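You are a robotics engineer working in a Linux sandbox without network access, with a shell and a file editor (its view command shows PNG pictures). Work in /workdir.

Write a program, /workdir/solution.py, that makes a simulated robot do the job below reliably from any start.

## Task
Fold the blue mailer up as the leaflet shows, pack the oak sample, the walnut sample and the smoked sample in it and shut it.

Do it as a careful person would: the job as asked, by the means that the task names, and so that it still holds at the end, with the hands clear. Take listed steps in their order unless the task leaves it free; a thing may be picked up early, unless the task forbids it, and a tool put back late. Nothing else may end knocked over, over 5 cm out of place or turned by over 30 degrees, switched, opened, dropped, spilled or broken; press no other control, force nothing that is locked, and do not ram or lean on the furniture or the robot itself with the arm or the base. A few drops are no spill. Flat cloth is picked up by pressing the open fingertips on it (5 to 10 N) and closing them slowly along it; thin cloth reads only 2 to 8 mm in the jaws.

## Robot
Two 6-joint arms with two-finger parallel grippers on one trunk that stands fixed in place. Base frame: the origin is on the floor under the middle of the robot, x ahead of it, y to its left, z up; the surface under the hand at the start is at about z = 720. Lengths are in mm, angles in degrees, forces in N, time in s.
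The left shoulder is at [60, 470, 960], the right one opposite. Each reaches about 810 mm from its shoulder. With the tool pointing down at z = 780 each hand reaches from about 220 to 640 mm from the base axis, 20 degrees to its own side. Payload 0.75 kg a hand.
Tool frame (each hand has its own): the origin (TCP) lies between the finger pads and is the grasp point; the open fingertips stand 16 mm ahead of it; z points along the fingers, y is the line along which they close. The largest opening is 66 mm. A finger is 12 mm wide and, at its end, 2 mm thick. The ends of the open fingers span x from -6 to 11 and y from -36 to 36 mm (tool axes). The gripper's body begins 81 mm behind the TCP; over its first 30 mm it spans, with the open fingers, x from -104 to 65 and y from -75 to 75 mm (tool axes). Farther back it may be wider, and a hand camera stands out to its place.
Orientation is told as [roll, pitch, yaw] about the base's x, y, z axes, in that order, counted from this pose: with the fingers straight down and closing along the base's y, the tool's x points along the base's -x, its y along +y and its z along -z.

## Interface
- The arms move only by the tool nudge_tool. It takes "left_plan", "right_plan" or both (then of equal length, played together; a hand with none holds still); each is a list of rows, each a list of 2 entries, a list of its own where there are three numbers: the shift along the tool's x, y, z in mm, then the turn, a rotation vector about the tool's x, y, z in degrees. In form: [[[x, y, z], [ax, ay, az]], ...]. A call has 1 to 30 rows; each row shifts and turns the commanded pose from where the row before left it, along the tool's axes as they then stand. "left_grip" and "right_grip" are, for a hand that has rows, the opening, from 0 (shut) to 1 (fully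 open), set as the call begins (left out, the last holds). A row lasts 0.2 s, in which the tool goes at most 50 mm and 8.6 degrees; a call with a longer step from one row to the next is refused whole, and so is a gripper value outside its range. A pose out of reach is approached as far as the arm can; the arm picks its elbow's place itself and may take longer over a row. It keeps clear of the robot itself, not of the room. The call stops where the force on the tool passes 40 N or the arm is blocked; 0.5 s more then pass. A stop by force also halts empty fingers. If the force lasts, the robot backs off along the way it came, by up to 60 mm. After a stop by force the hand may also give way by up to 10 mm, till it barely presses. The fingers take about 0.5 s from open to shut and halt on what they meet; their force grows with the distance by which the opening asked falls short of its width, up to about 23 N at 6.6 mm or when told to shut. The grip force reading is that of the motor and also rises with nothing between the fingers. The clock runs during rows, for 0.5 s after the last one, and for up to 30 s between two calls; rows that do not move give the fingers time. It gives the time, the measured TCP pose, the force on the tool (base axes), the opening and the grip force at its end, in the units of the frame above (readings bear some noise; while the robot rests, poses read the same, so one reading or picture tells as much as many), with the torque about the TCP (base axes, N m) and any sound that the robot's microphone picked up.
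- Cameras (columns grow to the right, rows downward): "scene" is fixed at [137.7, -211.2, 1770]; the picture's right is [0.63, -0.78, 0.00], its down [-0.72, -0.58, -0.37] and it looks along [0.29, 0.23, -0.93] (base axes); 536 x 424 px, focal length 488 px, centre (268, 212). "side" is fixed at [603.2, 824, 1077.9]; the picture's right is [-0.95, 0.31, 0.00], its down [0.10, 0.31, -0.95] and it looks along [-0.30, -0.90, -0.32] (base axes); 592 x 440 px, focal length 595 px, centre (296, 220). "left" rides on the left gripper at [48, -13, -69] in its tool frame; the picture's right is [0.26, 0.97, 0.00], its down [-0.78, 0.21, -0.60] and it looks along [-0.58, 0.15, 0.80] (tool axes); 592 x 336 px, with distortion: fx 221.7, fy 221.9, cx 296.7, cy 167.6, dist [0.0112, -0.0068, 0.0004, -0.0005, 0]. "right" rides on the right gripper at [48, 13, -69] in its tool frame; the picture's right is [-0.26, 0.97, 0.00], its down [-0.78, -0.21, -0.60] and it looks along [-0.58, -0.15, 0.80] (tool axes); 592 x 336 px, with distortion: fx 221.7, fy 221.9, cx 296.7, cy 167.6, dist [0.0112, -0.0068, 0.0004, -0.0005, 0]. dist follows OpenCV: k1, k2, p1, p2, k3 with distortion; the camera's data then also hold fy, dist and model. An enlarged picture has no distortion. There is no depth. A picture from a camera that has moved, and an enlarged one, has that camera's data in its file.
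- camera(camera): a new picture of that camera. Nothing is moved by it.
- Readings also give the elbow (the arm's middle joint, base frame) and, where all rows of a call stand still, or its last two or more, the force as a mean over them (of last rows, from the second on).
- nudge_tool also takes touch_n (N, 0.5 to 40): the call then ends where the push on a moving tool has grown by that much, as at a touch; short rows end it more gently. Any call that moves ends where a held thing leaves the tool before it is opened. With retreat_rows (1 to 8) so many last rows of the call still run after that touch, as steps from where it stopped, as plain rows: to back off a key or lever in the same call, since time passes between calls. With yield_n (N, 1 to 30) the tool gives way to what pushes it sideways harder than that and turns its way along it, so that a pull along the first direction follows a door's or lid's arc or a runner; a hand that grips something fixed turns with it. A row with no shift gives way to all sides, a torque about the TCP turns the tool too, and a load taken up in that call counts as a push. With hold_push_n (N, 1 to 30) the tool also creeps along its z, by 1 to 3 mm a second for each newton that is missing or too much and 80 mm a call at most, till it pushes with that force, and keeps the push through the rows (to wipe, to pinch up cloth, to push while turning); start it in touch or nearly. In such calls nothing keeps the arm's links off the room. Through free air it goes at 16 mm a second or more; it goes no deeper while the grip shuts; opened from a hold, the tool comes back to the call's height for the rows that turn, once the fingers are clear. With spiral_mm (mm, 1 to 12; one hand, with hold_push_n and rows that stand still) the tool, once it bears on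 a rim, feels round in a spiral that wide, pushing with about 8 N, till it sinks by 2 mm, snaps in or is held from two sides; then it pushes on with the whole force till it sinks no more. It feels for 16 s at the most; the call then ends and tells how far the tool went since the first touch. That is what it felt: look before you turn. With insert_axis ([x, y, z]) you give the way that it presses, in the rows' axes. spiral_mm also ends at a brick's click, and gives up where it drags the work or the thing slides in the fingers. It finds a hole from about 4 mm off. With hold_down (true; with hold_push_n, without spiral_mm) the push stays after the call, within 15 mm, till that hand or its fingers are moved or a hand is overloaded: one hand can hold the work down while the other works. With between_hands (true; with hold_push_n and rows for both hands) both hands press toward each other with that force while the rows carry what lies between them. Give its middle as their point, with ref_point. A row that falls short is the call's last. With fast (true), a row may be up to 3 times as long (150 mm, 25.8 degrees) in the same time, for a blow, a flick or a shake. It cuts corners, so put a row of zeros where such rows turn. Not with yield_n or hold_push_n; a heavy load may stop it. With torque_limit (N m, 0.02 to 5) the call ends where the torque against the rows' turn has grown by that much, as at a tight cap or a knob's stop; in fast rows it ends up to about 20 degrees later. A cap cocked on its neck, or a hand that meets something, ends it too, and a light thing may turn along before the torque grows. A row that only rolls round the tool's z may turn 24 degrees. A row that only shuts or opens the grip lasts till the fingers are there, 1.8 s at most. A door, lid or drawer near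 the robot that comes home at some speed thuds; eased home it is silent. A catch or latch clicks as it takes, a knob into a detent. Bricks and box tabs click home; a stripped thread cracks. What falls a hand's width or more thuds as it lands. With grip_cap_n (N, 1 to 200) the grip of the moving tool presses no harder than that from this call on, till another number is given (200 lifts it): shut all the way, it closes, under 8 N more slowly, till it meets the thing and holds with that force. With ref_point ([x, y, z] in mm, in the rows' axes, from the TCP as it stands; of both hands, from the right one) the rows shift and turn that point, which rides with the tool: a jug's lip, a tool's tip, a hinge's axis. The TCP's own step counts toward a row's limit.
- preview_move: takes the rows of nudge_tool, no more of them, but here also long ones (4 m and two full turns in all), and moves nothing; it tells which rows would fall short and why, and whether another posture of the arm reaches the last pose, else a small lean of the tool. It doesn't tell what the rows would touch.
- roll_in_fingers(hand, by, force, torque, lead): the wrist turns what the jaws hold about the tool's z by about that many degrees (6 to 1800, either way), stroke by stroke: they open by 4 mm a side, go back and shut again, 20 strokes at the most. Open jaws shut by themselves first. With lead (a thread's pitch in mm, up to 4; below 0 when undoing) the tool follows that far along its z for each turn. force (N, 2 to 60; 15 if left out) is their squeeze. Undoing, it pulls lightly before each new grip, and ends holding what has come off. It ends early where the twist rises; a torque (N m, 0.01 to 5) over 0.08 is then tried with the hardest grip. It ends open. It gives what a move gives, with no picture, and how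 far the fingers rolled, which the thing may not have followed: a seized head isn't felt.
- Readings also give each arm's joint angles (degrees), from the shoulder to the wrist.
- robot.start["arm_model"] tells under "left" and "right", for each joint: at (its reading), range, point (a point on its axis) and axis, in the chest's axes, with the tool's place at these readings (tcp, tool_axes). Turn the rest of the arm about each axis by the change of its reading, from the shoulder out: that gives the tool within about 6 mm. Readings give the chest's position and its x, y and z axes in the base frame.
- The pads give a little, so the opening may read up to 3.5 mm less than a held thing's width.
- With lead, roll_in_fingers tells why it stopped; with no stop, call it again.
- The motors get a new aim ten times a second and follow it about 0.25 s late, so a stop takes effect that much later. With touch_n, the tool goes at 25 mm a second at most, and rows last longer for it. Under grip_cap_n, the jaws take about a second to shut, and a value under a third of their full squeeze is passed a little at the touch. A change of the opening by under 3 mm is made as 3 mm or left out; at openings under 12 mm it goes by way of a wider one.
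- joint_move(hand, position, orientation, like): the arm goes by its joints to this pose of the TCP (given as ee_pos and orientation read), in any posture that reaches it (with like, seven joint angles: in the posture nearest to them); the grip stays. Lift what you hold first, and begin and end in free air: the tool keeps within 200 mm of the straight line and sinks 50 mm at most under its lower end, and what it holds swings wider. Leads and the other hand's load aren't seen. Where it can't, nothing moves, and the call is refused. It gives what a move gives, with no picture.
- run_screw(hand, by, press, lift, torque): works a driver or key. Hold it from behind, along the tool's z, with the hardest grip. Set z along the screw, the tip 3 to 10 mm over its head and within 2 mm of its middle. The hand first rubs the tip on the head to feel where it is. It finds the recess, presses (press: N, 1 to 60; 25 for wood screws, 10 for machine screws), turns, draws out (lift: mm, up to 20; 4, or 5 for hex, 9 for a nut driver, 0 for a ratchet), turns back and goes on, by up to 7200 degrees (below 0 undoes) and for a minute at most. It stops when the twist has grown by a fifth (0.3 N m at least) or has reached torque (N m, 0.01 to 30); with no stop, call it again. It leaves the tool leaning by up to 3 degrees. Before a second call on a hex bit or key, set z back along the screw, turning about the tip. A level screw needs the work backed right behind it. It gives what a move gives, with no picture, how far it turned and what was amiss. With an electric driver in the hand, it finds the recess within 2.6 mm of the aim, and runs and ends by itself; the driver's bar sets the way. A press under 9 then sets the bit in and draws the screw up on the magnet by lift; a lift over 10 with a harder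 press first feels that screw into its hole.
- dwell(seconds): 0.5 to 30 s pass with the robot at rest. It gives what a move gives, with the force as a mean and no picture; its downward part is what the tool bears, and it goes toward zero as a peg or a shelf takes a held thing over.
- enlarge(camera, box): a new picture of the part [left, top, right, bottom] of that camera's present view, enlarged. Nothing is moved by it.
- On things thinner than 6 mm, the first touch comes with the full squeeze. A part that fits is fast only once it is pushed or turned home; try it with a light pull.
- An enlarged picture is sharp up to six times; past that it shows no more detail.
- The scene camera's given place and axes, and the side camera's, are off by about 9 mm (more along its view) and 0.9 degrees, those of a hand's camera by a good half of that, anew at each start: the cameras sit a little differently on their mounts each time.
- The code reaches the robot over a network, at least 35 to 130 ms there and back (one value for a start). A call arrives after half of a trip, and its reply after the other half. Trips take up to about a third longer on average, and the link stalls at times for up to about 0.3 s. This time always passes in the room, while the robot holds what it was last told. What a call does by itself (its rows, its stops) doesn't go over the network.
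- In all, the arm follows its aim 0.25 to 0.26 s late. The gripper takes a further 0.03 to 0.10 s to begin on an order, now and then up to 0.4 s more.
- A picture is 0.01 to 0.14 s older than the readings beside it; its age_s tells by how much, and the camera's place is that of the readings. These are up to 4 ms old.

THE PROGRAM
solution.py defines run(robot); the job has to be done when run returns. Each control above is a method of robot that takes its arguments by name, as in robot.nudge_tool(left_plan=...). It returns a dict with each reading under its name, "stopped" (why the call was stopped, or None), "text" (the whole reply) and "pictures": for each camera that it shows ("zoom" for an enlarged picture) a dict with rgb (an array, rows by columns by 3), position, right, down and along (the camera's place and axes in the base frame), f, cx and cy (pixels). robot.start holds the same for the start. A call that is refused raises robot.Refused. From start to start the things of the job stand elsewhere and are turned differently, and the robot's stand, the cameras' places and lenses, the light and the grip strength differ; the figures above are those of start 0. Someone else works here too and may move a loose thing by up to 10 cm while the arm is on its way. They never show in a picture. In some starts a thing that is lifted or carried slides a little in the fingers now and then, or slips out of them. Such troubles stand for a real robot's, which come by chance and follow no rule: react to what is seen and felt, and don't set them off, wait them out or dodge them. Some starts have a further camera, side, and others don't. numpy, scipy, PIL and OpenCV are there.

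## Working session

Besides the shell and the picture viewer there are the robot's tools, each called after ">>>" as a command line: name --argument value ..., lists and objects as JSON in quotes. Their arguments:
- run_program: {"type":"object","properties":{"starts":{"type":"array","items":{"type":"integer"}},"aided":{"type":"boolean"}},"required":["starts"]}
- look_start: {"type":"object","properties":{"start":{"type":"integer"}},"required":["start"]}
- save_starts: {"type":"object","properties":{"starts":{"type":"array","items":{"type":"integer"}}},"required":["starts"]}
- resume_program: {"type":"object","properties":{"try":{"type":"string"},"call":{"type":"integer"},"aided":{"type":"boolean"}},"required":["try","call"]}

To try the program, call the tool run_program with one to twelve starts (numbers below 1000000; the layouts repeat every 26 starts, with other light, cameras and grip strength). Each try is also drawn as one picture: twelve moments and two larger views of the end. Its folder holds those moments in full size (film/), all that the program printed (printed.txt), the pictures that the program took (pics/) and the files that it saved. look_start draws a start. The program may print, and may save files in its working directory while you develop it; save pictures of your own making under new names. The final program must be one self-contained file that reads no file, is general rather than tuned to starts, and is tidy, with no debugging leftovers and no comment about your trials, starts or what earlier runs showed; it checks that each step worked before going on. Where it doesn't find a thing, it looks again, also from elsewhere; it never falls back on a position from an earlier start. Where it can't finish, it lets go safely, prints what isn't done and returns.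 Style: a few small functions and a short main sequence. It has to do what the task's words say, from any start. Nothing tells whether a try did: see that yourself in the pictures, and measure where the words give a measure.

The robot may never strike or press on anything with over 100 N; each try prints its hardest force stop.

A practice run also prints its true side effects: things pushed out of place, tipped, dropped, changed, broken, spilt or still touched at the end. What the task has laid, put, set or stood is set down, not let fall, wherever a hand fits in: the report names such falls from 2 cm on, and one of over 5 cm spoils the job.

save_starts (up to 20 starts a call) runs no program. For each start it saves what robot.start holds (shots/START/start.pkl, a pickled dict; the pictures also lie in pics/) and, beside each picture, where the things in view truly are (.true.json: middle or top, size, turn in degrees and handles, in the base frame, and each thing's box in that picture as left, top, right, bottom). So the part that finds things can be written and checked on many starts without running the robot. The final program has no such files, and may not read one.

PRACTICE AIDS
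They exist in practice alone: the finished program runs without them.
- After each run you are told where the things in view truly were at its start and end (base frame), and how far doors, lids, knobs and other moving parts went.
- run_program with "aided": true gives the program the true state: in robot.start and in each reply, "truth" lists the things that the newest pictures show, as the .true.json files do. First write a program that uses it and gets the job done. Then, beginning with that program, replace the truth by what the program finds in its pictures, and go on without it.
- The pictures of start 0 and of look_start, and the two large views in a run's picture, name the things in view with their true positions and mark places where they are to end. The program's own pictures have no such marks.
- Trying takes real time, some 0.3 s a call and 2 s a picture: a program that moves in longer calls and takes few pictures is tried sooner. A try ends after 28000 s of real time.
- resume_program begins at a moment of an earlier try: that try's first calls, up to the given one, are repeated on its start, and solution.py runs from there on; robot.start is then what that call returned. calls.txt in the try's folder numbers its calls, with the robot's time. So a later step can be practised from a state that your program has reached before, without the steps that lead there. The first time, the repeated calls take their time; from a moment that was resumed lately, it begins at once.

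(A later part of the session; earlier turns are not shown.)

```bash
cd /workdir; cat src/a_geometry.py src/b_arms.py src/c_card.py
```

```text
"""Fold the blue mailer as its leaflet shows, pack the three wood samples and shut it.

Lengths are in mm, angles in degrees, poses are 4 x 4 matrices. The mailer's frame lies on
the table under the middle of its floor: u to the right, v toward the lid, w up.
"""
from contextlib import suppress
from functools import partial
from itertools import product

import cv2
import numpy as np
from scipy import ndimage
from scipy.optimize import least_squares, linear_sum_assignment
from scipy.spatial import cKDTree
from scipy.spatial.transform import Rotation

TABLE = 720.0
CARD = 3.0
HANDS = {"left": -1, "right": 1}


class Trouble(Exception):
    """A step that did not work."""


class Slip(Trouble):
    """The robot stopped because what lay between its fingers gave way."""


# ---------------------------------------------------------------- geometry

def unit(vector):
    vector = np.asarray(vector, float)
    return vector / np.linalg.norm(vector)


def turn(vector):
    """The rotation matrix of a rotation vector in degrees."""
    return cv2.Rodrigues(np.radians(np.asarray(vector, float)))[0]


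def turn_vector(matrix):
    return np.degrees(Rotation.from_matrix(matrix[:3, :3]).as_rotvec())


def pose(position=(0, 0, 0), rotation=np.eye(3)):
    matrix = np.eye(4)
    matrix[:3, :3], matrix[:3, 3] = rotation, position
    return matrix


def flat_pose(x, y, yaw, z=TABLE):
    return pose((x, y, z), turn((0, 0, yaw)))


def yaw_of(matrix):
    return np.degrees(np.arctan2(matrix[1, 0], matrix[0, 0]))


def hinge(point, axis, angle):
    rotation = turn(np.asarray(axis) * angle)
    return pose(point - rotation @ point, rotation)


def inverse(matrix):
    return np.linalg.inv(matrix)


def carry(matrix, points):
    return np.asarray(points, float) @ matrix[:3, :3].T + matrix[:3, 3]


def between(a, b, share):
    swing = turn_vector(a[:3, :3].T @ b[:3, :3])
    return pose(a[:3, 3] + (b[:3, 3] - a[:3, 3]) * share, a[:3, :3] @ turn(swing * share))


def gap(a, b):
    """Distance and angle between two poses."""
    return np.linalg.norm(a[:3, 3] - b[:3, 3]), np.linalg.norm(turn_vector(a[:3, :3].T @ b[:3, :3]))


def wrap(angle, period=360):
    return (angle + period / 2) % period - period / 2


def heading(angle):
    return turn((0, 0, angle))[:, 0]


def shift(matrix, x=0.0, y=0.0, z=0.0):
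    return pose((x, y, z)) @ matrix


def block(xs, ys, zs):
    return np.array([(x, y, z) for x in xs for y in ys for z in zs], float)


def inside(outline, points):
    """Which points of a plane lie within an outline."""
    a, b = outline[:, None], np.roll(outline, -1, axis=0)[:, None]
    spans = (a[..., 1] > points[:, 1]) != (b[..., 1] > points[:, 1])
    crossing = a[..., 0] + (points[:, 1] - a[..., 1]) * (b - a)[..., 0] / ((b - a)[..., 1] + 1e-9)
    return (spans & (crossing > points[:, 0])).sum(axis=0) % 2 == 1


# ---------------------------------------------------------------- the arms

TIP = pose((2.5, 0, 16))                                # middle of the fingertips' edge, from the TCP
JOINTS = [0, 1, 3, 4, 5, 6]                             # the readings that are real joints
FRICTION = np.array([0.25, 0.68, 0.42, 0.2, 0.25, 0.2])  # how far each joint trails its command
SOFTNESS = np.array([0.85, 0.29, 0.4, 2.5, 0.95, 3.5])   # how far each joint gives, degrees per N m
PACE = np.array([3.6, 3.6, 4.5, 7, 7, 7])                # degrees a row, for one joint alone
OPENING = 66.0


class Arm:
    """One arm's model. Poses are those of the fingertips as they truly stand."""

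    def __init__(self, name, start):
        model, chest = start["arm_model"][name], np.array(start["chest position"])
        self.name = name
        self.rest = np.array(model["at"])[JOINTS]
        self.limits = np.array(model["range"])[JOINTS]
        self.points = np.array(model["point"])[JOINTS] + chest
        self.axes = [unit(axis) for axis in np.array(model["axis"])[JOINTS]]
        tool_axes = Rotation.from_matrix(np.array(model["tool_axes"]).T).as_matrix()
        self.tool = pose(model["tcp"] + chest, tool_axes)
        self.offset = np.zeros(6)                       # true minus read joint angles
        self.lag = np.array([FRICTION, -FRICTION])      # read minus commanded, going down and going up
        self.read(start)
        self.mount = inverse(self.chain(self.joints)[0]) @ camera_pose(start["pictures"][name])
        self.adopt()

    def chain(self, joints):
        """The TCP's pose and the joints' points and axes."""
        motion, points, axes = np.eye(4), [], []
        for point, axis, angle in zip(self.points, self.axes, joints - self.rest):
            points.append(carry(motion, point))
            axes.append(motion[:3, :3] @ axis)
            motion = motion @ hinge(point, axis, angle)
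        return motion @ self.tool, np.array(points), np.array(axes)

    def solve(self, target, joints):
        """The joint angles near the given ones that put the TCP at the target, or None."""
        joints = np.array(joints, float)
        for _ in range(40):
            now, points, axes = self.chain(joints)
            error = np.r_[target[:3, 3] - now[:3, 3], turn_vector(target[:3, :3] @ now[:3, :3].T)]
            if np.abs(error).max() < 0.01:
                return joints
            jacobian = np.vstack([np.radians(np.cross(axes, now[:3, 3] - points).T), axes.T])
            step = np.linalg.solve(jacobian.T @ jacobian + 1e-4 * np.eye(6), jacobian.T @ error)
            joints += step * min(1, 15 / np.abs(step).max())
        return None

    def joints_for(self, tip, near):
        joints = self.solve(tip @ inverse(TIP), near + self.offset)
        if joints is None:
            return None
        joints -= self.offset
        inside = (joints > self.limits[:, 0] + 2) & (joints < self.limits[:, 1] - 2)
        return joints if inside.all() and joints[2] > 18 else None

    def posture(self, tip):
        """The joint angles that put the fingertips there with the wrist bent its usual way, or None."""
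        for roll in (-90, 0, 90):
            joints = self.solve(tip @ inverse(TIP), self.rest * (1, 1, 1, 0, 1, 0) + (0, 0, 0, 0, 0, roll))
            if joints is not None:
                if joints[4] < 0:
                    joints = joints * (1, 1, 1, 1, -1, 1) + (0, 0, 0, 180, 0, 180)
                joints = self.joints_for(tip, wrap(joints) - self.offset)
            if joints is not None:
                return joints
        return None

    def reaches(self, tip):
        joints = self.posture(tip)
        return joints is not None and joints[4] > 13

    def read(self, reply):
        angles = reply[self.name + "_orientation"]
        rotation = Rotation.from_euler("xyz", angles, degrees=True).as_matrix() @ np.diag([-1, 1, -1])
        coarse = np.array(reply[self.name + "_joint angles"])[JOINTS]
        fine = self.solve(pose(reply[self.name + "_ee_pos"], rotation), coarse)
        self.joints = coarse if fine is None or np.abs(fine - coarse).max() > 0.3 else fine
        self.width = reply[self.name + "_width"]
        self.force = np.array(reply[self.name + "_contact_force"])

    def adopt(self):
        """Take the place where the arm stands as its goal and its command."""
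        self.goal, self.command = self.joints.copy(), self.joints.copy()
        self.drive, self.trim, self.push = np.zeros(6), np.zeros(6), np.zeros(3)

    def tip(self, joints=None):
        return self.chain((self.joints if joints is None else joints) + self.offset)[0] @ TIP

    def aim(self):
        return self.tip(self.goal)

    def levers(self, joints):
        tool, points, axes = self.chain(joints)
        return np.cross(axes, (tool @ TIP)[:3, 3] - points)

    def step_to(self, joints, push):
        """The step that brings the joints there, leading each by what friction and the wanted push hold back."""
        self.drive = np.clip(self.drive + (joints - self.goal) / 0.06, -1, 1)
        self.trim *= np.exp(-np.abs(joints - self.goal))
        share = (self.drive + 1) / 2
        command = joints + self.trim - (self.lag[0] * (1 - share) + self.lag[1] * share)
        command += SOFTNESS * (self.levers(joints) @ push) / 1000
        step = inverse(self.chain(self.command)[0]) @ self.chain(command)[0]
        self.goal, self.command, self.push = joints, command, push
        return step

    def learn(self):
        """Learn the joints' friction from what they, at rest in free air, miss of their goal."""
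        for joint in np.flatnonzero(np.abs(self.drive) == 1):
            self.lag[int(self.drive[joint] > 0), joint] -= 0.15 * np.clip(self.goal - self.joints, -1, 1)[joint]

    def resync(self):
        """If the arm, at rest in free air, stands far off its goal, its command is not what it was taken for."""
        if np.abs(self.goal - self.joints).max() > 1.5:
            self.command = self.command + self.joints - self.goal
            self.goal = self.joints.copy()

    def correct(self):
        """Drive on the joints that are to blame for the fingertips' error."""
        levers = np.radians(np.linalg.norm(self.levers(self.joints), axis=1))
        miss = np.clip(self.goal - self.joints, -1, 1)
        for joint in np.flatnonzero(np.abs(miss) * levers > 0.5):
            if miss[joint] * self.drive[joint] > 0.99 * abs(miss[joint]):
                self.trim[joint] += 0.7 * miss[joint]
            else:
                self.drive[joint], self.trim[joint] = np.sign(miss[joint]), 0


class Rig:
    """The robot: moves its fingertips along paths and takes pictures."""

    def __init__(self, robot):
        self.robot = robot
        self.arms = {name: Arm(name, robot.start) for name in HANDS}
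        self.heard = ""

    def send(self, steps, grips, **options):
        """Play the hands' steps together, as rows that are short enough."""
        rows = {name: [] for name in steps}
        for together in zip(*steps.values()):
            parts = int(np.max([np.divide(gap(np.eye(4), step), (49, 8.4)) for step in together])) + 1
            for name, step in zip(steps, together):
                marks = [between(np.eye(4), step, part / parts) for part in range(parts + 1)]
                rows[name] += [[row[:3, 3].tolist(), turn_vector(row).tolist()]
                               for row in inverse(marks[:-1]) @ marks[1:]]
        for first in range(0, max(map(len, rows.values())), 30):
            arguments = {name + "_plan": own[first:first + 30] for name, own in rows.items()}
            arguments.update({name + "_grip": width / OPENING for name, width in grips.items()})
            self.take(self.robot.nudge_tool(**arguments, **options))

    def take(self, reply):
        self.heard += reply["text"]
        for arm in self.arms.values():
            arm.read(reply)
        if reply["stopped"]:
            for arm in self.arms.values():
                arm.adopt()
            raise (Slip if "left the tool" in reply["stopped"] else Trouble)(reply["stopped"])

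    def move(self, paths, speed=20.0, grips=None, pushes=None):
        """Take each hand through its poses, all hands in step; speed is in mm a row.

        pushes gives, for a hand, the force (N, base axes) that it is to put on the work at each pose.
        """
        paths = {name: np.reshape(path, (-1, 4, 4)) for name, path in paths.items()}
        pushes = {name: np.reshape((pushes or {}).get(name, arm.push), (-1, 3)) for name, arm in self.arms.items()}
        tracks = {name: [(self.arms[name].goal, self.arms[name].push)] for name in paths}
        last = {name: arm.aim() for name, arm in self.arms.items()}
        for index in range(max(len(path) for path in paths.values())):
            goals = {name: path[min(index, len(path) - 1)] for name, path in paths.items()}
            gaps = np.array([gap(last[name], goals[name]) for name in paths])
            count = int(np.ceil(max(gaps[:, 0].max() / speed, gaps[:, 1].max() / min(5, speed / 2), 0.5)))
            for name, track in tracks.items():
                forces = np.linspace(track[-1][1], pushes[name][min(index, len(pushes[name]) - 1)], count + 1)
                for step in range(1, count + 1):
                    joints = self.arms[name].joints_for(between(last[name], goals[name], step / count), track[-1][0])
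                    if joints is None:
                        raise Trouble(f"the {name} hand cannot reach {goals[name][:3, 3].round()}")
                    track.append((joints, forces[step]))
            last |= goals
        try:
            self.send({name: [self.arms[name].step_to(*step) for step in track[1:]]
                       for name, track in tracks.items()}, grips or {})
        except Slip:
            self.move(last, speed, grips, {name: push[-1] for name, push in pushes.items()})

    def travel(self, tips, grips=None):
        """Take hands through free air by their joints."""
        goals = {name: self.arms[name].posture(tip) for name, tip in tips.items()}
        if any(goal is None for goal in goals.values()):
            raise Trouble("a hand cannot reach its place")
        count = int(max(np.abs((goal - self.arms[name].goal) / PACE).sum() for name, goal in goals.items())) + 2
        self.send({name: [self.arms[name].step_to(joints, np.zeros(3))
                          for joints in np.linspace(self.arms[name].goal, goal, count)[1:]]
                   for name, goal in goals.items()}, grips or {})

    def press(self, name, force):
        """From now on the hand pushes with this force (N, base axes) on what it touches."""
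        arm = self.arms[name]
        self.move({name: [arm.aim()] * 2}, pushes={name: [(arm.push + force) / 2, force]})

    def insist(self, name, way, most):
        """Push harder along a way, with `most` N at the most, till the fingertips are at their goal."""
        arm = self.arms[name]
        give = np.radians(SOFTNESS) @ (arm.levers(arm.goal) @ way) ** 2 / 1000
        for _ in range(5):
            short, spare = (arm.aim() - arm.tip())[:3, 3] @ way, most - arm.push @ way
            if short < 0.8 or spare < 0.1:
                break
            self.press(name, arm.push + way * min(short / give, spare))

    def grip(self, widths, rows=3, **options):
        self.send({name: [np.eye(4)] * rows for name in widths}, widths, **options)

    def settle(self, *names, within=1.2):
        """Bring hands that are in free air exactly to their goals."""
        for name in names:
            self.arms[name].learn()
        for _ in range(5):
            off = [self.arms[name] for name in names if gap(self.arms[name].tip(), self.arms[name].aim())[0] > within]
            if not off:
                return
            for arm in off:
                arm.correct()
            self.send({arm.name: [arm.step_to(arm.goal, arm.push)] for arm in off}, {})

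    def picture(self, camera, box=None):
        if box is None:
            reply = self.robot.camera(camera=camera)
        else:
            reply = self.robot.enlarge(camera=camera, box=[float(edge) for edge in box])
        return next(iter(reply["pictures"].values()))


def camera_pose(picture):
    axes = np.column_stack([picture["right"], picture["down"], picture["along"]])
    return pose(picture["position"], Rotation.from_matrix(axes).as_matrix())


# ---------------------------------------------------------------- the mailer's shape

def across(half):
    """A whole outline from its right half."""
    return half + [(-u, v) for u, v in half[::-1]]


def lengthwise(half):
    """A whole outline from its far half."""
    return [(u, -v) for u, v in half] + half[::-1]


def cut_panels():
    """name: (parent, a point of the crease, the way the panel lies from it, outline), all in the flat blank."""
    ear = [(85, 54.5), (128.7, 54.5), (132.3, 58), (132.3, 94.5), (107, 108.5), (85, 110.3)]
    wing = [(77, 115), (86.5, 116.5), (104, 126), (117, 139.6), (129.3, 157), (129.3, 188), (77, 206)]
    panels = {
        "floor": (None, (0, 0), (0, 1), across([(88.2, -51.5), (88.2, 51.5)])),
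        "front": ("floor", (0, -51.5), (0, -1), across([(4, -103), (10.7, -112.8), (85, -112.8), (85, -51.5)])),
        "back": ("floor", (0, 51.5), (0, 1), across([(85, 51.5), (85, 112.4)])),
        "lid": ("back", (0, 112.4), (0, 1), across([(77, 112.4), (77, 212)])),
        "tuck": ("lid", (0, 212), (0, 1), across([(72.5, 212), (72.5, 249), (70, 259), (62.5, 266.5), (52.5, 269)])),
    }
    for hand, side in HANDS.items():
        for name, parent, crease, outline in (
                ("front ear", "front", 85, [(u, -v) for u, v in ear[::-1]]),
                ("back ear", "back", 85, ear),
                ("wing", "lid", 77, wing),
                ("outer", "floor", 88.2, lengthwise([(88.2, 52), (149.3, 53)])),
                ("top", hand + " outer", 149.3, lengthwise([(149.3, 49.3), (156.1, 49)])),
                ("inner", hand + " top", 156.1, lengthwise([(156.1, 49), (215, 46)]))):
            panels[f"{hand} {name}"] = (parent, (side * crease, 0), (side, 0),
                                        [(side * u, v) for u, v in outline][::side])
    return {name: (parent, np.array([*point, CARD / 2]), np.array([*way, 0.0]), np.array(outline, float))
            for name, (parent, point, way, outline) in panels.items()}


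PANELS = cut_panels()


def rim_samples(name, spacing=4.0):
    """Points round a panel's outline, their outward normals, and which of them lie on a cut edge."""
    outline, points, normals = PANELS[name][3], [], []
    for a, b in zip(outline, np.roll(outline, -1, axis=0)):
        count, way = int(np.linalg.norm(b - a) // spacing), unit(b - a)
        points += [(*(a + (b - a) * (step + 0.5) / count), 0) for step in range(count)]
        normals += [(way[1], -way[0], 0)] * count
    beyond = (np.array(points) + np.array(normals))[:, :2]
    joined = np.any([inside(outline, beyond) for *_, outline in PANELS.values()], axis=0)
    return np.array(points), np.array(normals), ~joined


RIMS = {name: rim_samples(name) for name in PANELS}


def hanging_on(name, apart=()):
    """A panel and all that swing with it, but for those that hang on the panels named apart."""
    children = [child for child, (parent, *_) in PANELS.items() if parent == name and child not in apart]
    return [name] + [panel for child in children for panel in hanging_on(child, apart)]


class Mailer:
    """Where the mailer stands and how far each crease is folded."""

    def __init__(self, place, folds=None):
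        self.place = place
        self.folds = dict.fromkeys(list(PANELS)[1:], 0.0) | (folds or {})

    def bent(self, folds):
        return Mailer(self.place, self.folds | folds)

    def frames(self):
        """For each panel, the matrix that takes points of the flat blank to the base frame."""
        frames = {"floor": self.place}
        for name, angle in self.folds.items():
            parent, point, way, _ = PANELS[name]
            frames[name] = frames[parent] @ hinge(point, (way[1], -way[0], 0), angle)
        return frames

    def covers(self, eye, points):
        """How far from the eye each ray through a point first meets card, as a share of the way to the point."""
        nearest = np.full(len(points), np.inf)
        for name, frame in self.frames().items():
            start, ends = carry(inverse(frame), eye), carry(inverse(frame), points)
            share = ((CARD if start[2] > CARD / 2 else 0) - start[2]) / (ends[:, 2] - start[2] + 1e-9)
            hits = inside(PANELS[name][3], (start + share[:, None] * (ends - start))[:, :2])
            nearest = np.where(hits & (share > 0), np.minimum(nearest, share), nearest)
        return nearest

    def corners(self):
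        """Each panel's outline in the base frame."""
        return [carry(frame, np.insert(PANELS[name][3], 2, CARD, axis=1)) for name, frame in self.frames().items()]
```

```bash
cd /workdir; cat src/d_vision.py src/e_eyes.py
```

```text
# ---------------------------------------------------------------- pictures

BEAM = block((0, 182), (-560, 560), (820, 880))         # the robot's own stand


def hand_hulls(width):
    """Convex parts of a hand, from its fingertips: the two fingers first."""
    fingers = [np.vstack([block((-6, 6), (0, 2), (0,)), block((-24, 25), (0, 27), (-50,)),
                          block((-30, 32), (3, 32), (-62, -97))]) * (1, side, 1) + (0, side * width / 2, 0)
               for side in (-1, 1)]
    return fingers + [block((-27, 27), (-75, 75), (-97, -122)), block((-30, 25), (-25, 25), (-122, -200)),
                      block((-108, -30), (-24, 24), (-105, -165)), block((27, 63), (-25, 25), (-72, -115))]


def arm_hulls(arm):
    """Convex parts of a whole arm in the base frame."""
    points = arm.chain(arm.joints + arm.offset)[1]
    links = [np.vstack([points[a] + block(*[(-size, size)] * 3), points[b] + block(*[(-size, size)] * 3)])
             for a, b, size in ((1, 2, 70), (2, 3, 40), (3, 4, 32))]
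    return [carry(arm.tip(), hull) for hull in hand_hulls(arm.width)] + links


def fill(hull):
    """Points all through a convex part."""
    shares = np.linspace(0, 1, 12)[:, None, None, None]
    return (hull[:, None] * shares + hull * (1 - shares)).reshape(-1, 3)


def level_grid(middle, half, step):
    """A square of points on a level plane: rows along y, columns along x."""
    steps = np.arange(-half, half + step / 2, step)
    return np.dstack(np.meshgrid(middle[0] + steps, middle[1] + steps, middle[2]))


class View:
    """A picture without distortion, with the true place of its camera and a mask of what the robot hides."""

    def __init__(self, picture, camera, hulls=(), margin=4):
        self.focal = np.array([picture["f"], picture.get("fy", picture["f"])])
        self.centre = np.array([picture["cx"], picture["cy"]]) - 0.5
        self.camera = camera
        rgb = picture["rgb"]
        if "dist" in picture:
            matrix = np.array([[self.focal[0], 0, self.centre[0]], [0, self.focal[1], self.centre[1]], [0, 0, 1]])
            rgb = cv2.undistort(rgb, matrix, np.array(picture["dist"]))
        self.rgb = rgb.astype(np.float32)
        self.blue = 300 * (self.rgb[..., 2] - self.rgb[..., 0]) / (self.rgb[..., 2] + self.rgb[..., 0] + 40)
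        self.hidden = np.ones(self.blue.shape, np.uint8)
        self.hidden[1:-1, 1:-1] = 0
        for hull in hulls:
            self.hide(hull)
        self.hidden = cv2.dilate(self.hidden, np.ones((2 * margin + 1,) * 2, np.uint8))

    def hide(self, hull):
        points = fill(hull)
        points = points[carry(inverse(self.camera), points)[:, 2] > 8]
        if len(points) > 2:
            cv2.fillConvexPoly(self.hidden, cv2.convexHull(self.pixels(points).astype(np.int32)), 1)

    def pixels(self, points, camera=None):
        local = carry(inverse(self.camera if camera is None else camera), points)
        return self.centre + self.focal * local[..., :2] / np.maximum(local[..., 2:], 1)

    def sample(self, image, pixels, outside=0):
        pixels = pixels.astype(np.float32)
        return cv2.remap(image, pixels[..., 0], pixels[..., 1], cv2.INTER_LINEAR, borderValue=(outside,) * 4)

    def at(self, image, grid):
        """An image's values at a grid of points in the room, and which of these are seen."""
        pixels = self.pixels(grid)
        return self.sample(image, pixels), self.sample(self.hidden, pixels, 1) == 0

    def blueness(self):
        """From 0 for grey things to 1 for the card, whatever the light's colour."""
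        blue = cv2.GaussianBlur(self.blue, (0, 0), 0.7)
        grey = np.clip(np.percentile(blue, 25), -24, 24)
        return np.clip((blue - grey - 15) / 24, 0, 1)


def finger_corners(view, arm):
    """The pixels of the open fingertips' inner corners on the camera's side, seen against the blue card."""
    blue = cv2.GaussianBlur(view.rgb[..., 2], (0, 0), 1)
    corners = []
    for side in (-1, 1):
        column, row = view.pixels(carry(arm.tip(), (6, side * arm.width / 2, 0))).astype(int)
        left, top = max(column - 75, 0), max(row - 75, 0)
        patch = blue[top:row + 75, left:column + 75].astype(np.uint8)
        labels, _ = ndimage.label(patch < cv2.threshold(patch, 0, 255, cv2.THRESH_OTSU)[0])
        rows, columns = np.nonzero(labels == np.bincount(labels.ravel(), minlength=2)[1:].argmax() + 1)
        lead = -0.6 * side * columns - 0.8 * rows
        foremost = lead > lead.max() - 0.7
        corners.append((left + columns[foremost].mean(), top + rows[foremost].mean()))
    return np.array(corners)


# ---------------------------------------------------------------- seeing the mailer

class Edges:
    """Points of the panels' outlines that a view should show, matched to the edges of the blue in it."""

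    def __init__(self, view, mailer, reach, names=PANELS):
        self.view, eye, frames = view, view.camera[:3, 3], mailer.frames()
        self.flat = {name: RIMS[name][0] + (0, 0, CARD * (carry(inverse(frames[name]), eye)[2] > CARD / 2))
                     for name in names}
        points = self.points(frames)
        normals = np.vstack([RIMS[name][1] @ frames[name][:3, :3].T for name in names])
        along = np.vstack([np.cross(RIMS[name][1], (0, 0, 1)) @ frames[name][:3, :3].T for name in names])
        pixels = view.pixels(points)
        way = view.pixels(points + along) - pixels
        self.normals = way[:, ::-1] * (1, -1) / (np.linalg.norm(way, axis=1, keepdims=True) + 1e-9)
        self.normals *= np.sign(((view.pixels(points + normals) - pixels) * self.normals).sum(axis=1, keepdims=True))
        depth = carry(inverse(view.camera), points)[:, 2]
        self.scale = np.maximum(depth, 20) / view.focal[0]
        outward = (self.normals @ view.camera[:3, :2].T) * np.maximum(2 * self.scale, 4)[:, None]
        facing = (normals * (eye - points)).sum(axis=1) / np.linalg.norm(eye - points, axis=1)
        brown = np.concatenate([RIMS[name][2] for name in names]) & (CARD * facing > np.maximum(self.scale, 1))
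        self.shown = ((depth > 25) & (np.linalg.norm(way, axis=1) * self.scale > 0.3)
                      & (view.sample(view.hidden, pixels[None], 1)[0] == 0)
                      & (mailer.covers(eye, points - 0.3 * normals) > 1 - 2.5 / np.maximum(depth, 25))
                      & (brown | np.isinf(mailer.covers(eye, points + outward))))
        offsets, strength = self.search(pixels, reach / self.scale)
        self.found = self.shown & (strength > 7)
        self.targets = pixels + offsets[:, None] * self.normals

    def points(self, frames):
        return np.vstack([carry(frames[name], flat) for name, flat in self.flat.items()])

    def search(self, pixels, reach):
        """Along each normal, how far off the blue falls most steeply, and how steeply."""
        reach = np.clip(reach, 2, 60)[:, None]
        steps = np.arange(-reach.max() - 4, reach.max() + 4, 0.5)
        lines = pixels[:, None] + steps[:, None] * self.normals[:, None]
        fall = -2 * ndimage.gaussian_filter1d(self.view.sample(self.view.blue, lines), 2.5, axis=1, order=1)
        fall *= self.view.sample(self.view.hidden, lines, 1) == 0
        peaks = (fall > np.roll(fall, 1, axis=1)) & (fall >= np.roll(fall, -1, axis=1)) & (np.abs(steps) <= reach)
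        best = (peaks * fall * np.exp(-0.5 * (steps / reach) ** 2)).argmax(axis=1).clip(1, len(steps) - 2)
        before, peak, after = (fall[np.arange(len(best)), best + step] for step in (-1, 0, 1))
        fine = np.clip((before - after) / (2 * (before - 2 * peak + after) - 1e-6), -1, 1)
        real = (before > 0) & (after > 0) & peaks[np.arange(len(best)), best]
        return steps[best] + 0.5 * fine, np.where(real, 2 * peak, 0)

    def misses(self, frames, camera=None, drift=(0, 0)):
        """How far, in mm, each matched point lies from its edge, if the picture has drifted by so many mm."""
        offsets = self.view.pixels(self.points(frames)[self.found], camera) - self.targets[self.found]
        return ((offsets * self.scale[self.found, None] + drift) * self.normals[self.found]).sum(axis=1)

    def tally(self, frames, within=2.0):
        """How many points lie on an edge, and how many should."""
        return np.array([np.exp(-(self.misses(frames) / within) ** 4).sum(), self.shown.sum()])


def robust(misses, scale):
    return misses / (scale + np.abs(misses) / 2)


def shifted(matrix, change, pivot):
    """A pose shifted by change[:3] and turned about the pivot by change[3:]."""
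    return pose(change[:3]) @ hinge(pivot, change[3:], 1) @ matrix


def locate_camera(view, mailer, pivot, slack):
    """Move a view's camera till it sees the mailer's outline where the picture has it. Tells how well it does."""
    first, change, frames = view.camera, np.zeros(6), mailer.frames()
    prior = np.repeat(slack, 3)
    for reach in np.geomspace(3 * slack[0], 2, 7):
        edges = Edges(view, mailer, reach)
        change = least_squares(lambda x: np.r_[robust(edges.misses(frames, shifted(first, x, pivot)), reach / 4),
                                               x / prior], change, max_nfev=8).x
        view.camera = shifted(first, change, pivot)
    matched, shown = Edges(view, mailer, 3).tally(frames)
    return matched / shown if matched > 40 else 0.0


def search_mailer(view, guess, distance, swing, step=4.0):
    """The place, within a distance and a swing of the guess, where the mailer best covers the blue in a view."""
    eye, middle, half = view.camera[:3, 3], guess.place[:3, 3] + (0, 0, CARD), 80
    grid = level_grid(middle, step * (distance // step + half), step)
    blue, seen = view.at(view.blueness(), grid)
    evidence, best = ((2 * blue - 1) * seen).astype(np.float32), (-np.inf,)
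    for yaw in yaw_of(guess.place) + np.arange(-swing, swing + 1, 3):
        shape = np.zeros((2 * half + 1,) * 2, np.float32)
        for corners in Mailer(flat_pose(*middle[:2], yaw), guess.folds).corners():
            cast = eye + (corners - eye) * (eye[2] - middle[2]) / (eye[2] - corners[:, 2:])
            cv2.fillPoly(shape, [np.round((cast - middle)[:, :2] / step + half).astype(np.int32)], 1)
        _, score, _, (column, row) = cv2.minMaxLoc(cv2.matchTemplate(evidence, shape, cv2.TM_CCORR))
        best = max(best, (score, *grid[row + half, column + half, :2], yaw))
    return Mailer(flat_pose(*best[1:]), guess.folds)


def refine(views, guess, names, reach):
    """Fit the mailer's place and the creases of the named panels to their edges in the views."""
    creases = [name for name in names if name != "floor"]
    start = np.r_[guess.place[:2, 3], yaw_of(guess.place), [guess.folds[name] for name in creases],
                  np.zeros(2 * len(views))]
    slack = np.r_[15, 15, 4, [3] * len(creases), [1.0] * 2 * len(views)]

    def mailer(x):
        return Mailer(flat_pose(*x[:3]), guess.folds | dict(zip(creases, x[3:])))

    def misses(x, edges, scale):
        frames, drifts = mailer(x).frames(), x[3 + len(creases):].reshape(-1, 2)
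        return np.concatenate([0.5 * robust(own.misses(frames, drift=drift), scale)
                               for own, drift in zip(edges, drifts)] + [(x - start) / slack])

    best = start
    for near in np.geomspace(reach, 3, int(np.log(reach / 3) / 0.45) + 2):
        edges = [Edges(view, mailer(best), near, names) for view in views]
        best = least_squares(misses, best, max_nfev=5, x_scale=slack, args=(edges, near / 4)).x
    return mailer(best)


def tally(views, mailer, names=PANELS, within=2.5):
    """How many points of the named panels' outlines lie on an edge in the views, and how many should."""
    return sum(Edges(view, mailer, 1.5 * within, names).tally(mailer.frames(), within) for view in views)


def support(views, mailer, names=PANELS, within=2.5):
    return tally(views, mailer, names, within) @ (1, -0.4)


def scan_crease(views, mailer, name, panels, low, high):
    """Fold a crease to the angle between low and high at which the given panels best meet the edges in the views."""
    _, pivot, way, _ = PANELS[name]
    radius = max(((PANELS[panel][3] - pivot[:2]) @ way[:2]).max() for panel in panels)
    return max((mailer.bent({name: angle}) for angle in np.arange(low, high, np.degrees(3.5 / max(radius, 50)))),
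               key=lambda bent: support(views, bent, panels, 3))


def fit_mailer(views, guess, loose, distance):
    """The mailer as the views show it; the first is from above. loose gives, for some creases, a span of angles."""
    steady = hanging_on("floor", loose)
    fits = []
    for start in (guess, search_mailer(views[0], guess, distance, distance / 4)):
        mailer = refine(views, start, steady, 10)
        for name in (name for name in PANELS if name in loose):
            mailer = scan_crease(views, mailer, name, hanging_on(name, loose), *loose[name])
        fits.append(refine(views, mailer, list(PANELS), 7))
        matched, shown = tally(views, fits[-1])
        if matched > 0.85 * shown:
            break
    return max(fits, key=lambda fit: support(views, fit))


# ---------------------------------------------------------------- seeing the samples

# Each wood against the table: brightness, red over green and green over blue as logarithms, and their spread.
WOODS = {"oak": ((0.37, 0.07, 0.25), (0.13, 0.1, 0.18)),
         "walnut": ((-0.15, 0.32, 0.22), (0.2, 0.07, 0.09)),
         "smoked": ((-0.25, 0.12, 0.09), (0.2, 0.045, 0.05))}
SAMPLE = np.array([84.0, 40.0, 16.0])
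LABEL = (19.5, 36, 23)                                  # its middle along the sample, its length and its width


def edge_field(view, grid):
    """At each point of a level grid, the way of the edge that is seen there, as a vector at twice its angle."""
    rgb, seen = view.at(cv2.GaussianBlur(view.rgb, (0, 0), 0.6), grid)
    step = grid[0, 1, 0] - grid[0, 0, 0]
    shades = cv2.GaussianBlur(np.log(rgb + 20), (0, 0), max(0.6, 1.2 / step))
    down, right = np.gradient(shades, axis=(0, 1)) / np.float32(max(step, 1.5) ** 0.5 * step ** 0.5)
    field = np.dstack([(right ** 2 - down ** 2).mean(axis=2), (2 * right * down).mean(axis=2)])
    return field * (seen / ((right ** 2 + down ** 2).mean(axis=2) + 0.012 ** 2))[..., None], seen


def sample_pattern(yaw, step):
    """The edge field of a sample's top with its label, which counts for half as much."""
    half = int(52 / step)
    x, y, _ = (level_grid((0, 0, 0), half * step, step) @ turn((0, 0, yaw))).transpose(2, 0, 1)
    pattern = np.zeros(x.shape)
    for middle, length, width, weight in ((0, *SAMPLE[:2], 1), (*LABEL, 0.5)):
        along, aside = np.abs(x - middle) - length / 2, np.abs(y) - width / 2
        pattern += weight * (np.clip(1 - np.abs(along) / step, 0, 1) * (aside < -2) * 1.5
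                             - np.clip(1 - np.abs(aside) / step, 0, 1) * (along < -2))
    return (pattern[..., None] * heading(2 * yaw)[:2] / np.abs(pattern).sum()).astype(np.float32)


def match_samples(view, middle, half, step, yaws):
    """Poses of sample tops on a level square, each with how well it fits (1 at most), the best first."""
    grid = level_grid(middle, half + int(52 / step) * step, step)
    field = edge_field(view, grid)[0].astype(np.float32)
    scores = np.array([cv2.matchTemplate(field, sample_pattern(yaw, step), cv2.TM_CCORR) for yaw in yaws])
    best, rim = scores.max(axis=0), int(52 / step)
    peaks = np.argwhere((best == ndimage.maximum_filter(best, int(50 / step))) & (best > 0.3))
    return sorted(((best[row, column], flat_pose(*grid[row + rim, column + rim, :2],
                                                 yaws[scores[:, row, column].argmax()], middle[2]))
                   for row, column in peaks), key=lambda peak: -peak[0])


def wood_costs(view, top):
    """How unlike each wood a sample's top looks, against what lies round it."""
    wood, around = (np.log(np.median(view.at(view.rgb, carry(top, points)[None])[0][0], axis=0) + 5) for points in (
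        block(range(-34, -5, 4), range(-12, 13, 4), (0,)), block(range(-60, 61, 6), (-36, 36), (0,))))
    red, green, blue = wood - around
    return np.array([0.5 * np.sum((((green, red - green, green - blue) - np.array(usual)) / spread) ** 2)
                     for usual, spread in WOODS.values()])


def find_samples(views, woods):
    """The tops of those of the named samples that the views show on the table."""
    matches = sorted(((score, top, view) for view in views for y in (-260, 260) for score, top in
                      match_samples(view, (430, y, TABLE + SAMPLE[2]), 260, 2.5, np.arange(0, 360, 7.5))
                      if score > 0.5), key=lambda match: -match[0])
    tops, costs = [], []
    for score, top, view in matches:
        cost = wood_costs(view, top)[[list(WOODS).index(wood) for wood in woods]] - 25 * (score - 0.5)
        if cost.min() < 5 and all(gap(top, other)[0] > 42 for other in tops):
            tops.append(top)
            costs.append(np.minimum(cost, 5))
    pairs = zip(*linear_sum_assignment(np.reshape(costs, (-1, len(woods)))))
    return {woods[column]: tops[row] for row, column in pairs if costs[row][column] < 5}


def measure_sample(view, top, distance):
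    """The exact pose of a sample's top that lies within a distance of the given one, or None."""
    matches = [match for score, match in match_samples(view, top[:3, 3], distance, 2.5, np.arange(0, 360, 7.5))
               if score > 0.5]
    if not matches:
        return None
    rough = min(matches, key=lambda match: gap(match, top)[0])
    fine = match_samples(view, rough[:3, 3], 5, 1.0, yaw_of(rough) + np.arange(-6, 6.1, 1.5))
    return fine[0][1] if fine else rough


def bare_room(views, grid):
    """For each point of a grid on the table, how far round it the views show the table to be bare."""
    bare = np.zeros(grid.shape[:2], bool)
    for view in views:
        field, seen = edge_field(view, grid)
        bare |= ndimage.binary_erosion(seen & (np.linalg.norm(field, axis=2) < 0.5), iterations=3)
    return ndimage.distance_transform_edt(bare) * (grid[0, 1, 0] - grid[0, 0, 0])

# ---------------------------------------------------------------- knowing where things are

class Eyes:
    """Calibrates the arms and cameras on the mailer, and keeps track of it."""

    def __init__(self, rig):
        self.rig = rig
        picture = rig.robot.start["pictures"]["scene"]
        self.scene = View(picture, camera_pose(picture))
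        self.mailer = Mailer(flat_pose(350, 0, -90))
        self.sightings = []

    def view(self, camera, box=None):
        picture = self.rig.picture(camera, box)
        arms = self.rig.arms
        hulls = [BEAM] + [hull for arm in arms.values() if arm.name != camera for hull in arm_hulls(arm)]
        if camera == "scene":
            return View(picture, self.scene.camera, hulls, margin=int(picture["f"] / 90))
        arm = arms[camera]
        return View(picture, arm.tip() @ inverse(TIP) @ arm.mount, hulls + arm_hulls(arm)[:2])

    def overview(self, mailers, margin):
        """The scene camera's view, enlarged round the given mailers and a margin."""
        corners = np.vstack([corners for mailer in mailers for corners in mailer.corners()])
        pixels = self.scene.pixels(corners[:, None] + block(*[(-margin, margin)] * 2, (0,))).reshape(-1, 2)
        box = np.clip([pixels.min(axis=0), pixels.max(axis=0)], 0, self.scene.blue.shape[::-1])
        return self.view("scene", box.ravel().round())

    def find_blank(self):
        """Search the whole table for the flat blank. Gives the view that shows it, or None."""
        view = self.view("scene")
        rough = search_mailer(view, Mailer(flat_pose(350, 0, -90)), 360, 180)
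        self.mailer = Mailer(refine([view], rough, list(PANELS), 12).place)
        matched, shown = tally([view], self.mailer, within=5)
        return view if matched > max(60, 0.6 * shown) else None

    def find_fingertips(self, name):
        """Measure where the open fingertips stand before the hand's camera."""
        arm = self.rig.arms[name]
        view = self.view(name, (166, 36, 426, 186))
        pixels = finger_corners(view, arm)
        corners = carry(TIP, [(6, side * arm.width / 2, 0) for side in (-1, 1)])
        centre = corners.mean(axis=0)

        def misses(change):
            seen = view.pixels(corners, shifted(arm.mount, change, centre))
            return np.r_[(seen - pixels).ravel(), change[:3] / 20, change[3:]]

        fit = least_squares(misses, np.zeros(6))
        if np.linalg.norm(fit.x[:3]) > 28 or np.abs(fit.fun).max() > 3:
            return False
        arm.mount = shifted(arm.mount, fit.x, centre)
        self.calibrate()
        return True

    def sight(self, name):
        """Note where a hand truly stands over the flat blank, for the calibration."""
        arm, view, slack = self.rig.arms[name], self.view(name), (5, 2)
        if not any(sighting[0] == name for sighting in self.sightings):
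            view.camera = self.mailer.place @ inverse(search_mailer(view, self.mailer, 80, 12).place) @ view.camera
            slack = (12, 4)
        if locate_camera(view, self.mailer, arm.tip()[:3, 3], slack) < 0.7:
            return False
        self.sightings.append((name, arm.joints.copy(), inverse(self.mailer.place) @ view.camera))
        self.calibrate()
        return True

    def calibrate(self):
        """Fit the joints' offsets and the blank's place to all sightings. Tells how far off the fingertips remain."""
        arms, place = self.rig.arms, self.mailer.place
        start = np.array([*place[:2, 3], yaw_of(place)])

        def misses(x):
            offsets = dict(zip(arms, x[3:].reshape(2, 6)))
            result = [(x[:3] - start) / (8, 8, 2), x[3:] / np.tile((1.5, 0.5, 0.5, 3, 3, 3), 2)]
            for name, joints, seen in self.sightings:
                model = arms[name].chain(joints + offsets[name])[0] @ TIP
                actual = flat_pose(*x[:3]) @ seen @ inverse(arms[name].mount) @ TIP
                result += [(actual[:3, 3] - model[:3, 3]) / 0.7, turn_vector(actual[:3, :3] @ model[:3, :3].T) / 0.5]
            return np.concatenate(result)

        fit = least_squares(misses, np.r_[start, np.ravel([arm.offset for arm in arms.values()])], loss="soft_l1")
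        self.mailer.place = flat_pose(*fit.x[:3])
        for arm, offset in zip(arms.values(), fit.x[3:].reshape(2, 6)):
            arm.offset = offset
        return 0.7 * np.linalg.norm(fit.fun[15:].reshape(-1, 6)[:, :3], axis=1)

    def follow(self, views, guess, loose, distance):
        """Take the mailer to be as the views show it, if they show it and its loose creases well."""
        mailer = fit_mailer(views, guess, loose, distance)
        tallies = [tally(views, mailer, hanging_on(name, loose)) for name in loose]
        matched, shown = tally(views, mailer)
        if matched < max(50, 0.6 * shown) or any(matched < max(6, 0.4 * shown) for matched, shown in tallies):
            return False
        self.mailer = mailer
        return True
```

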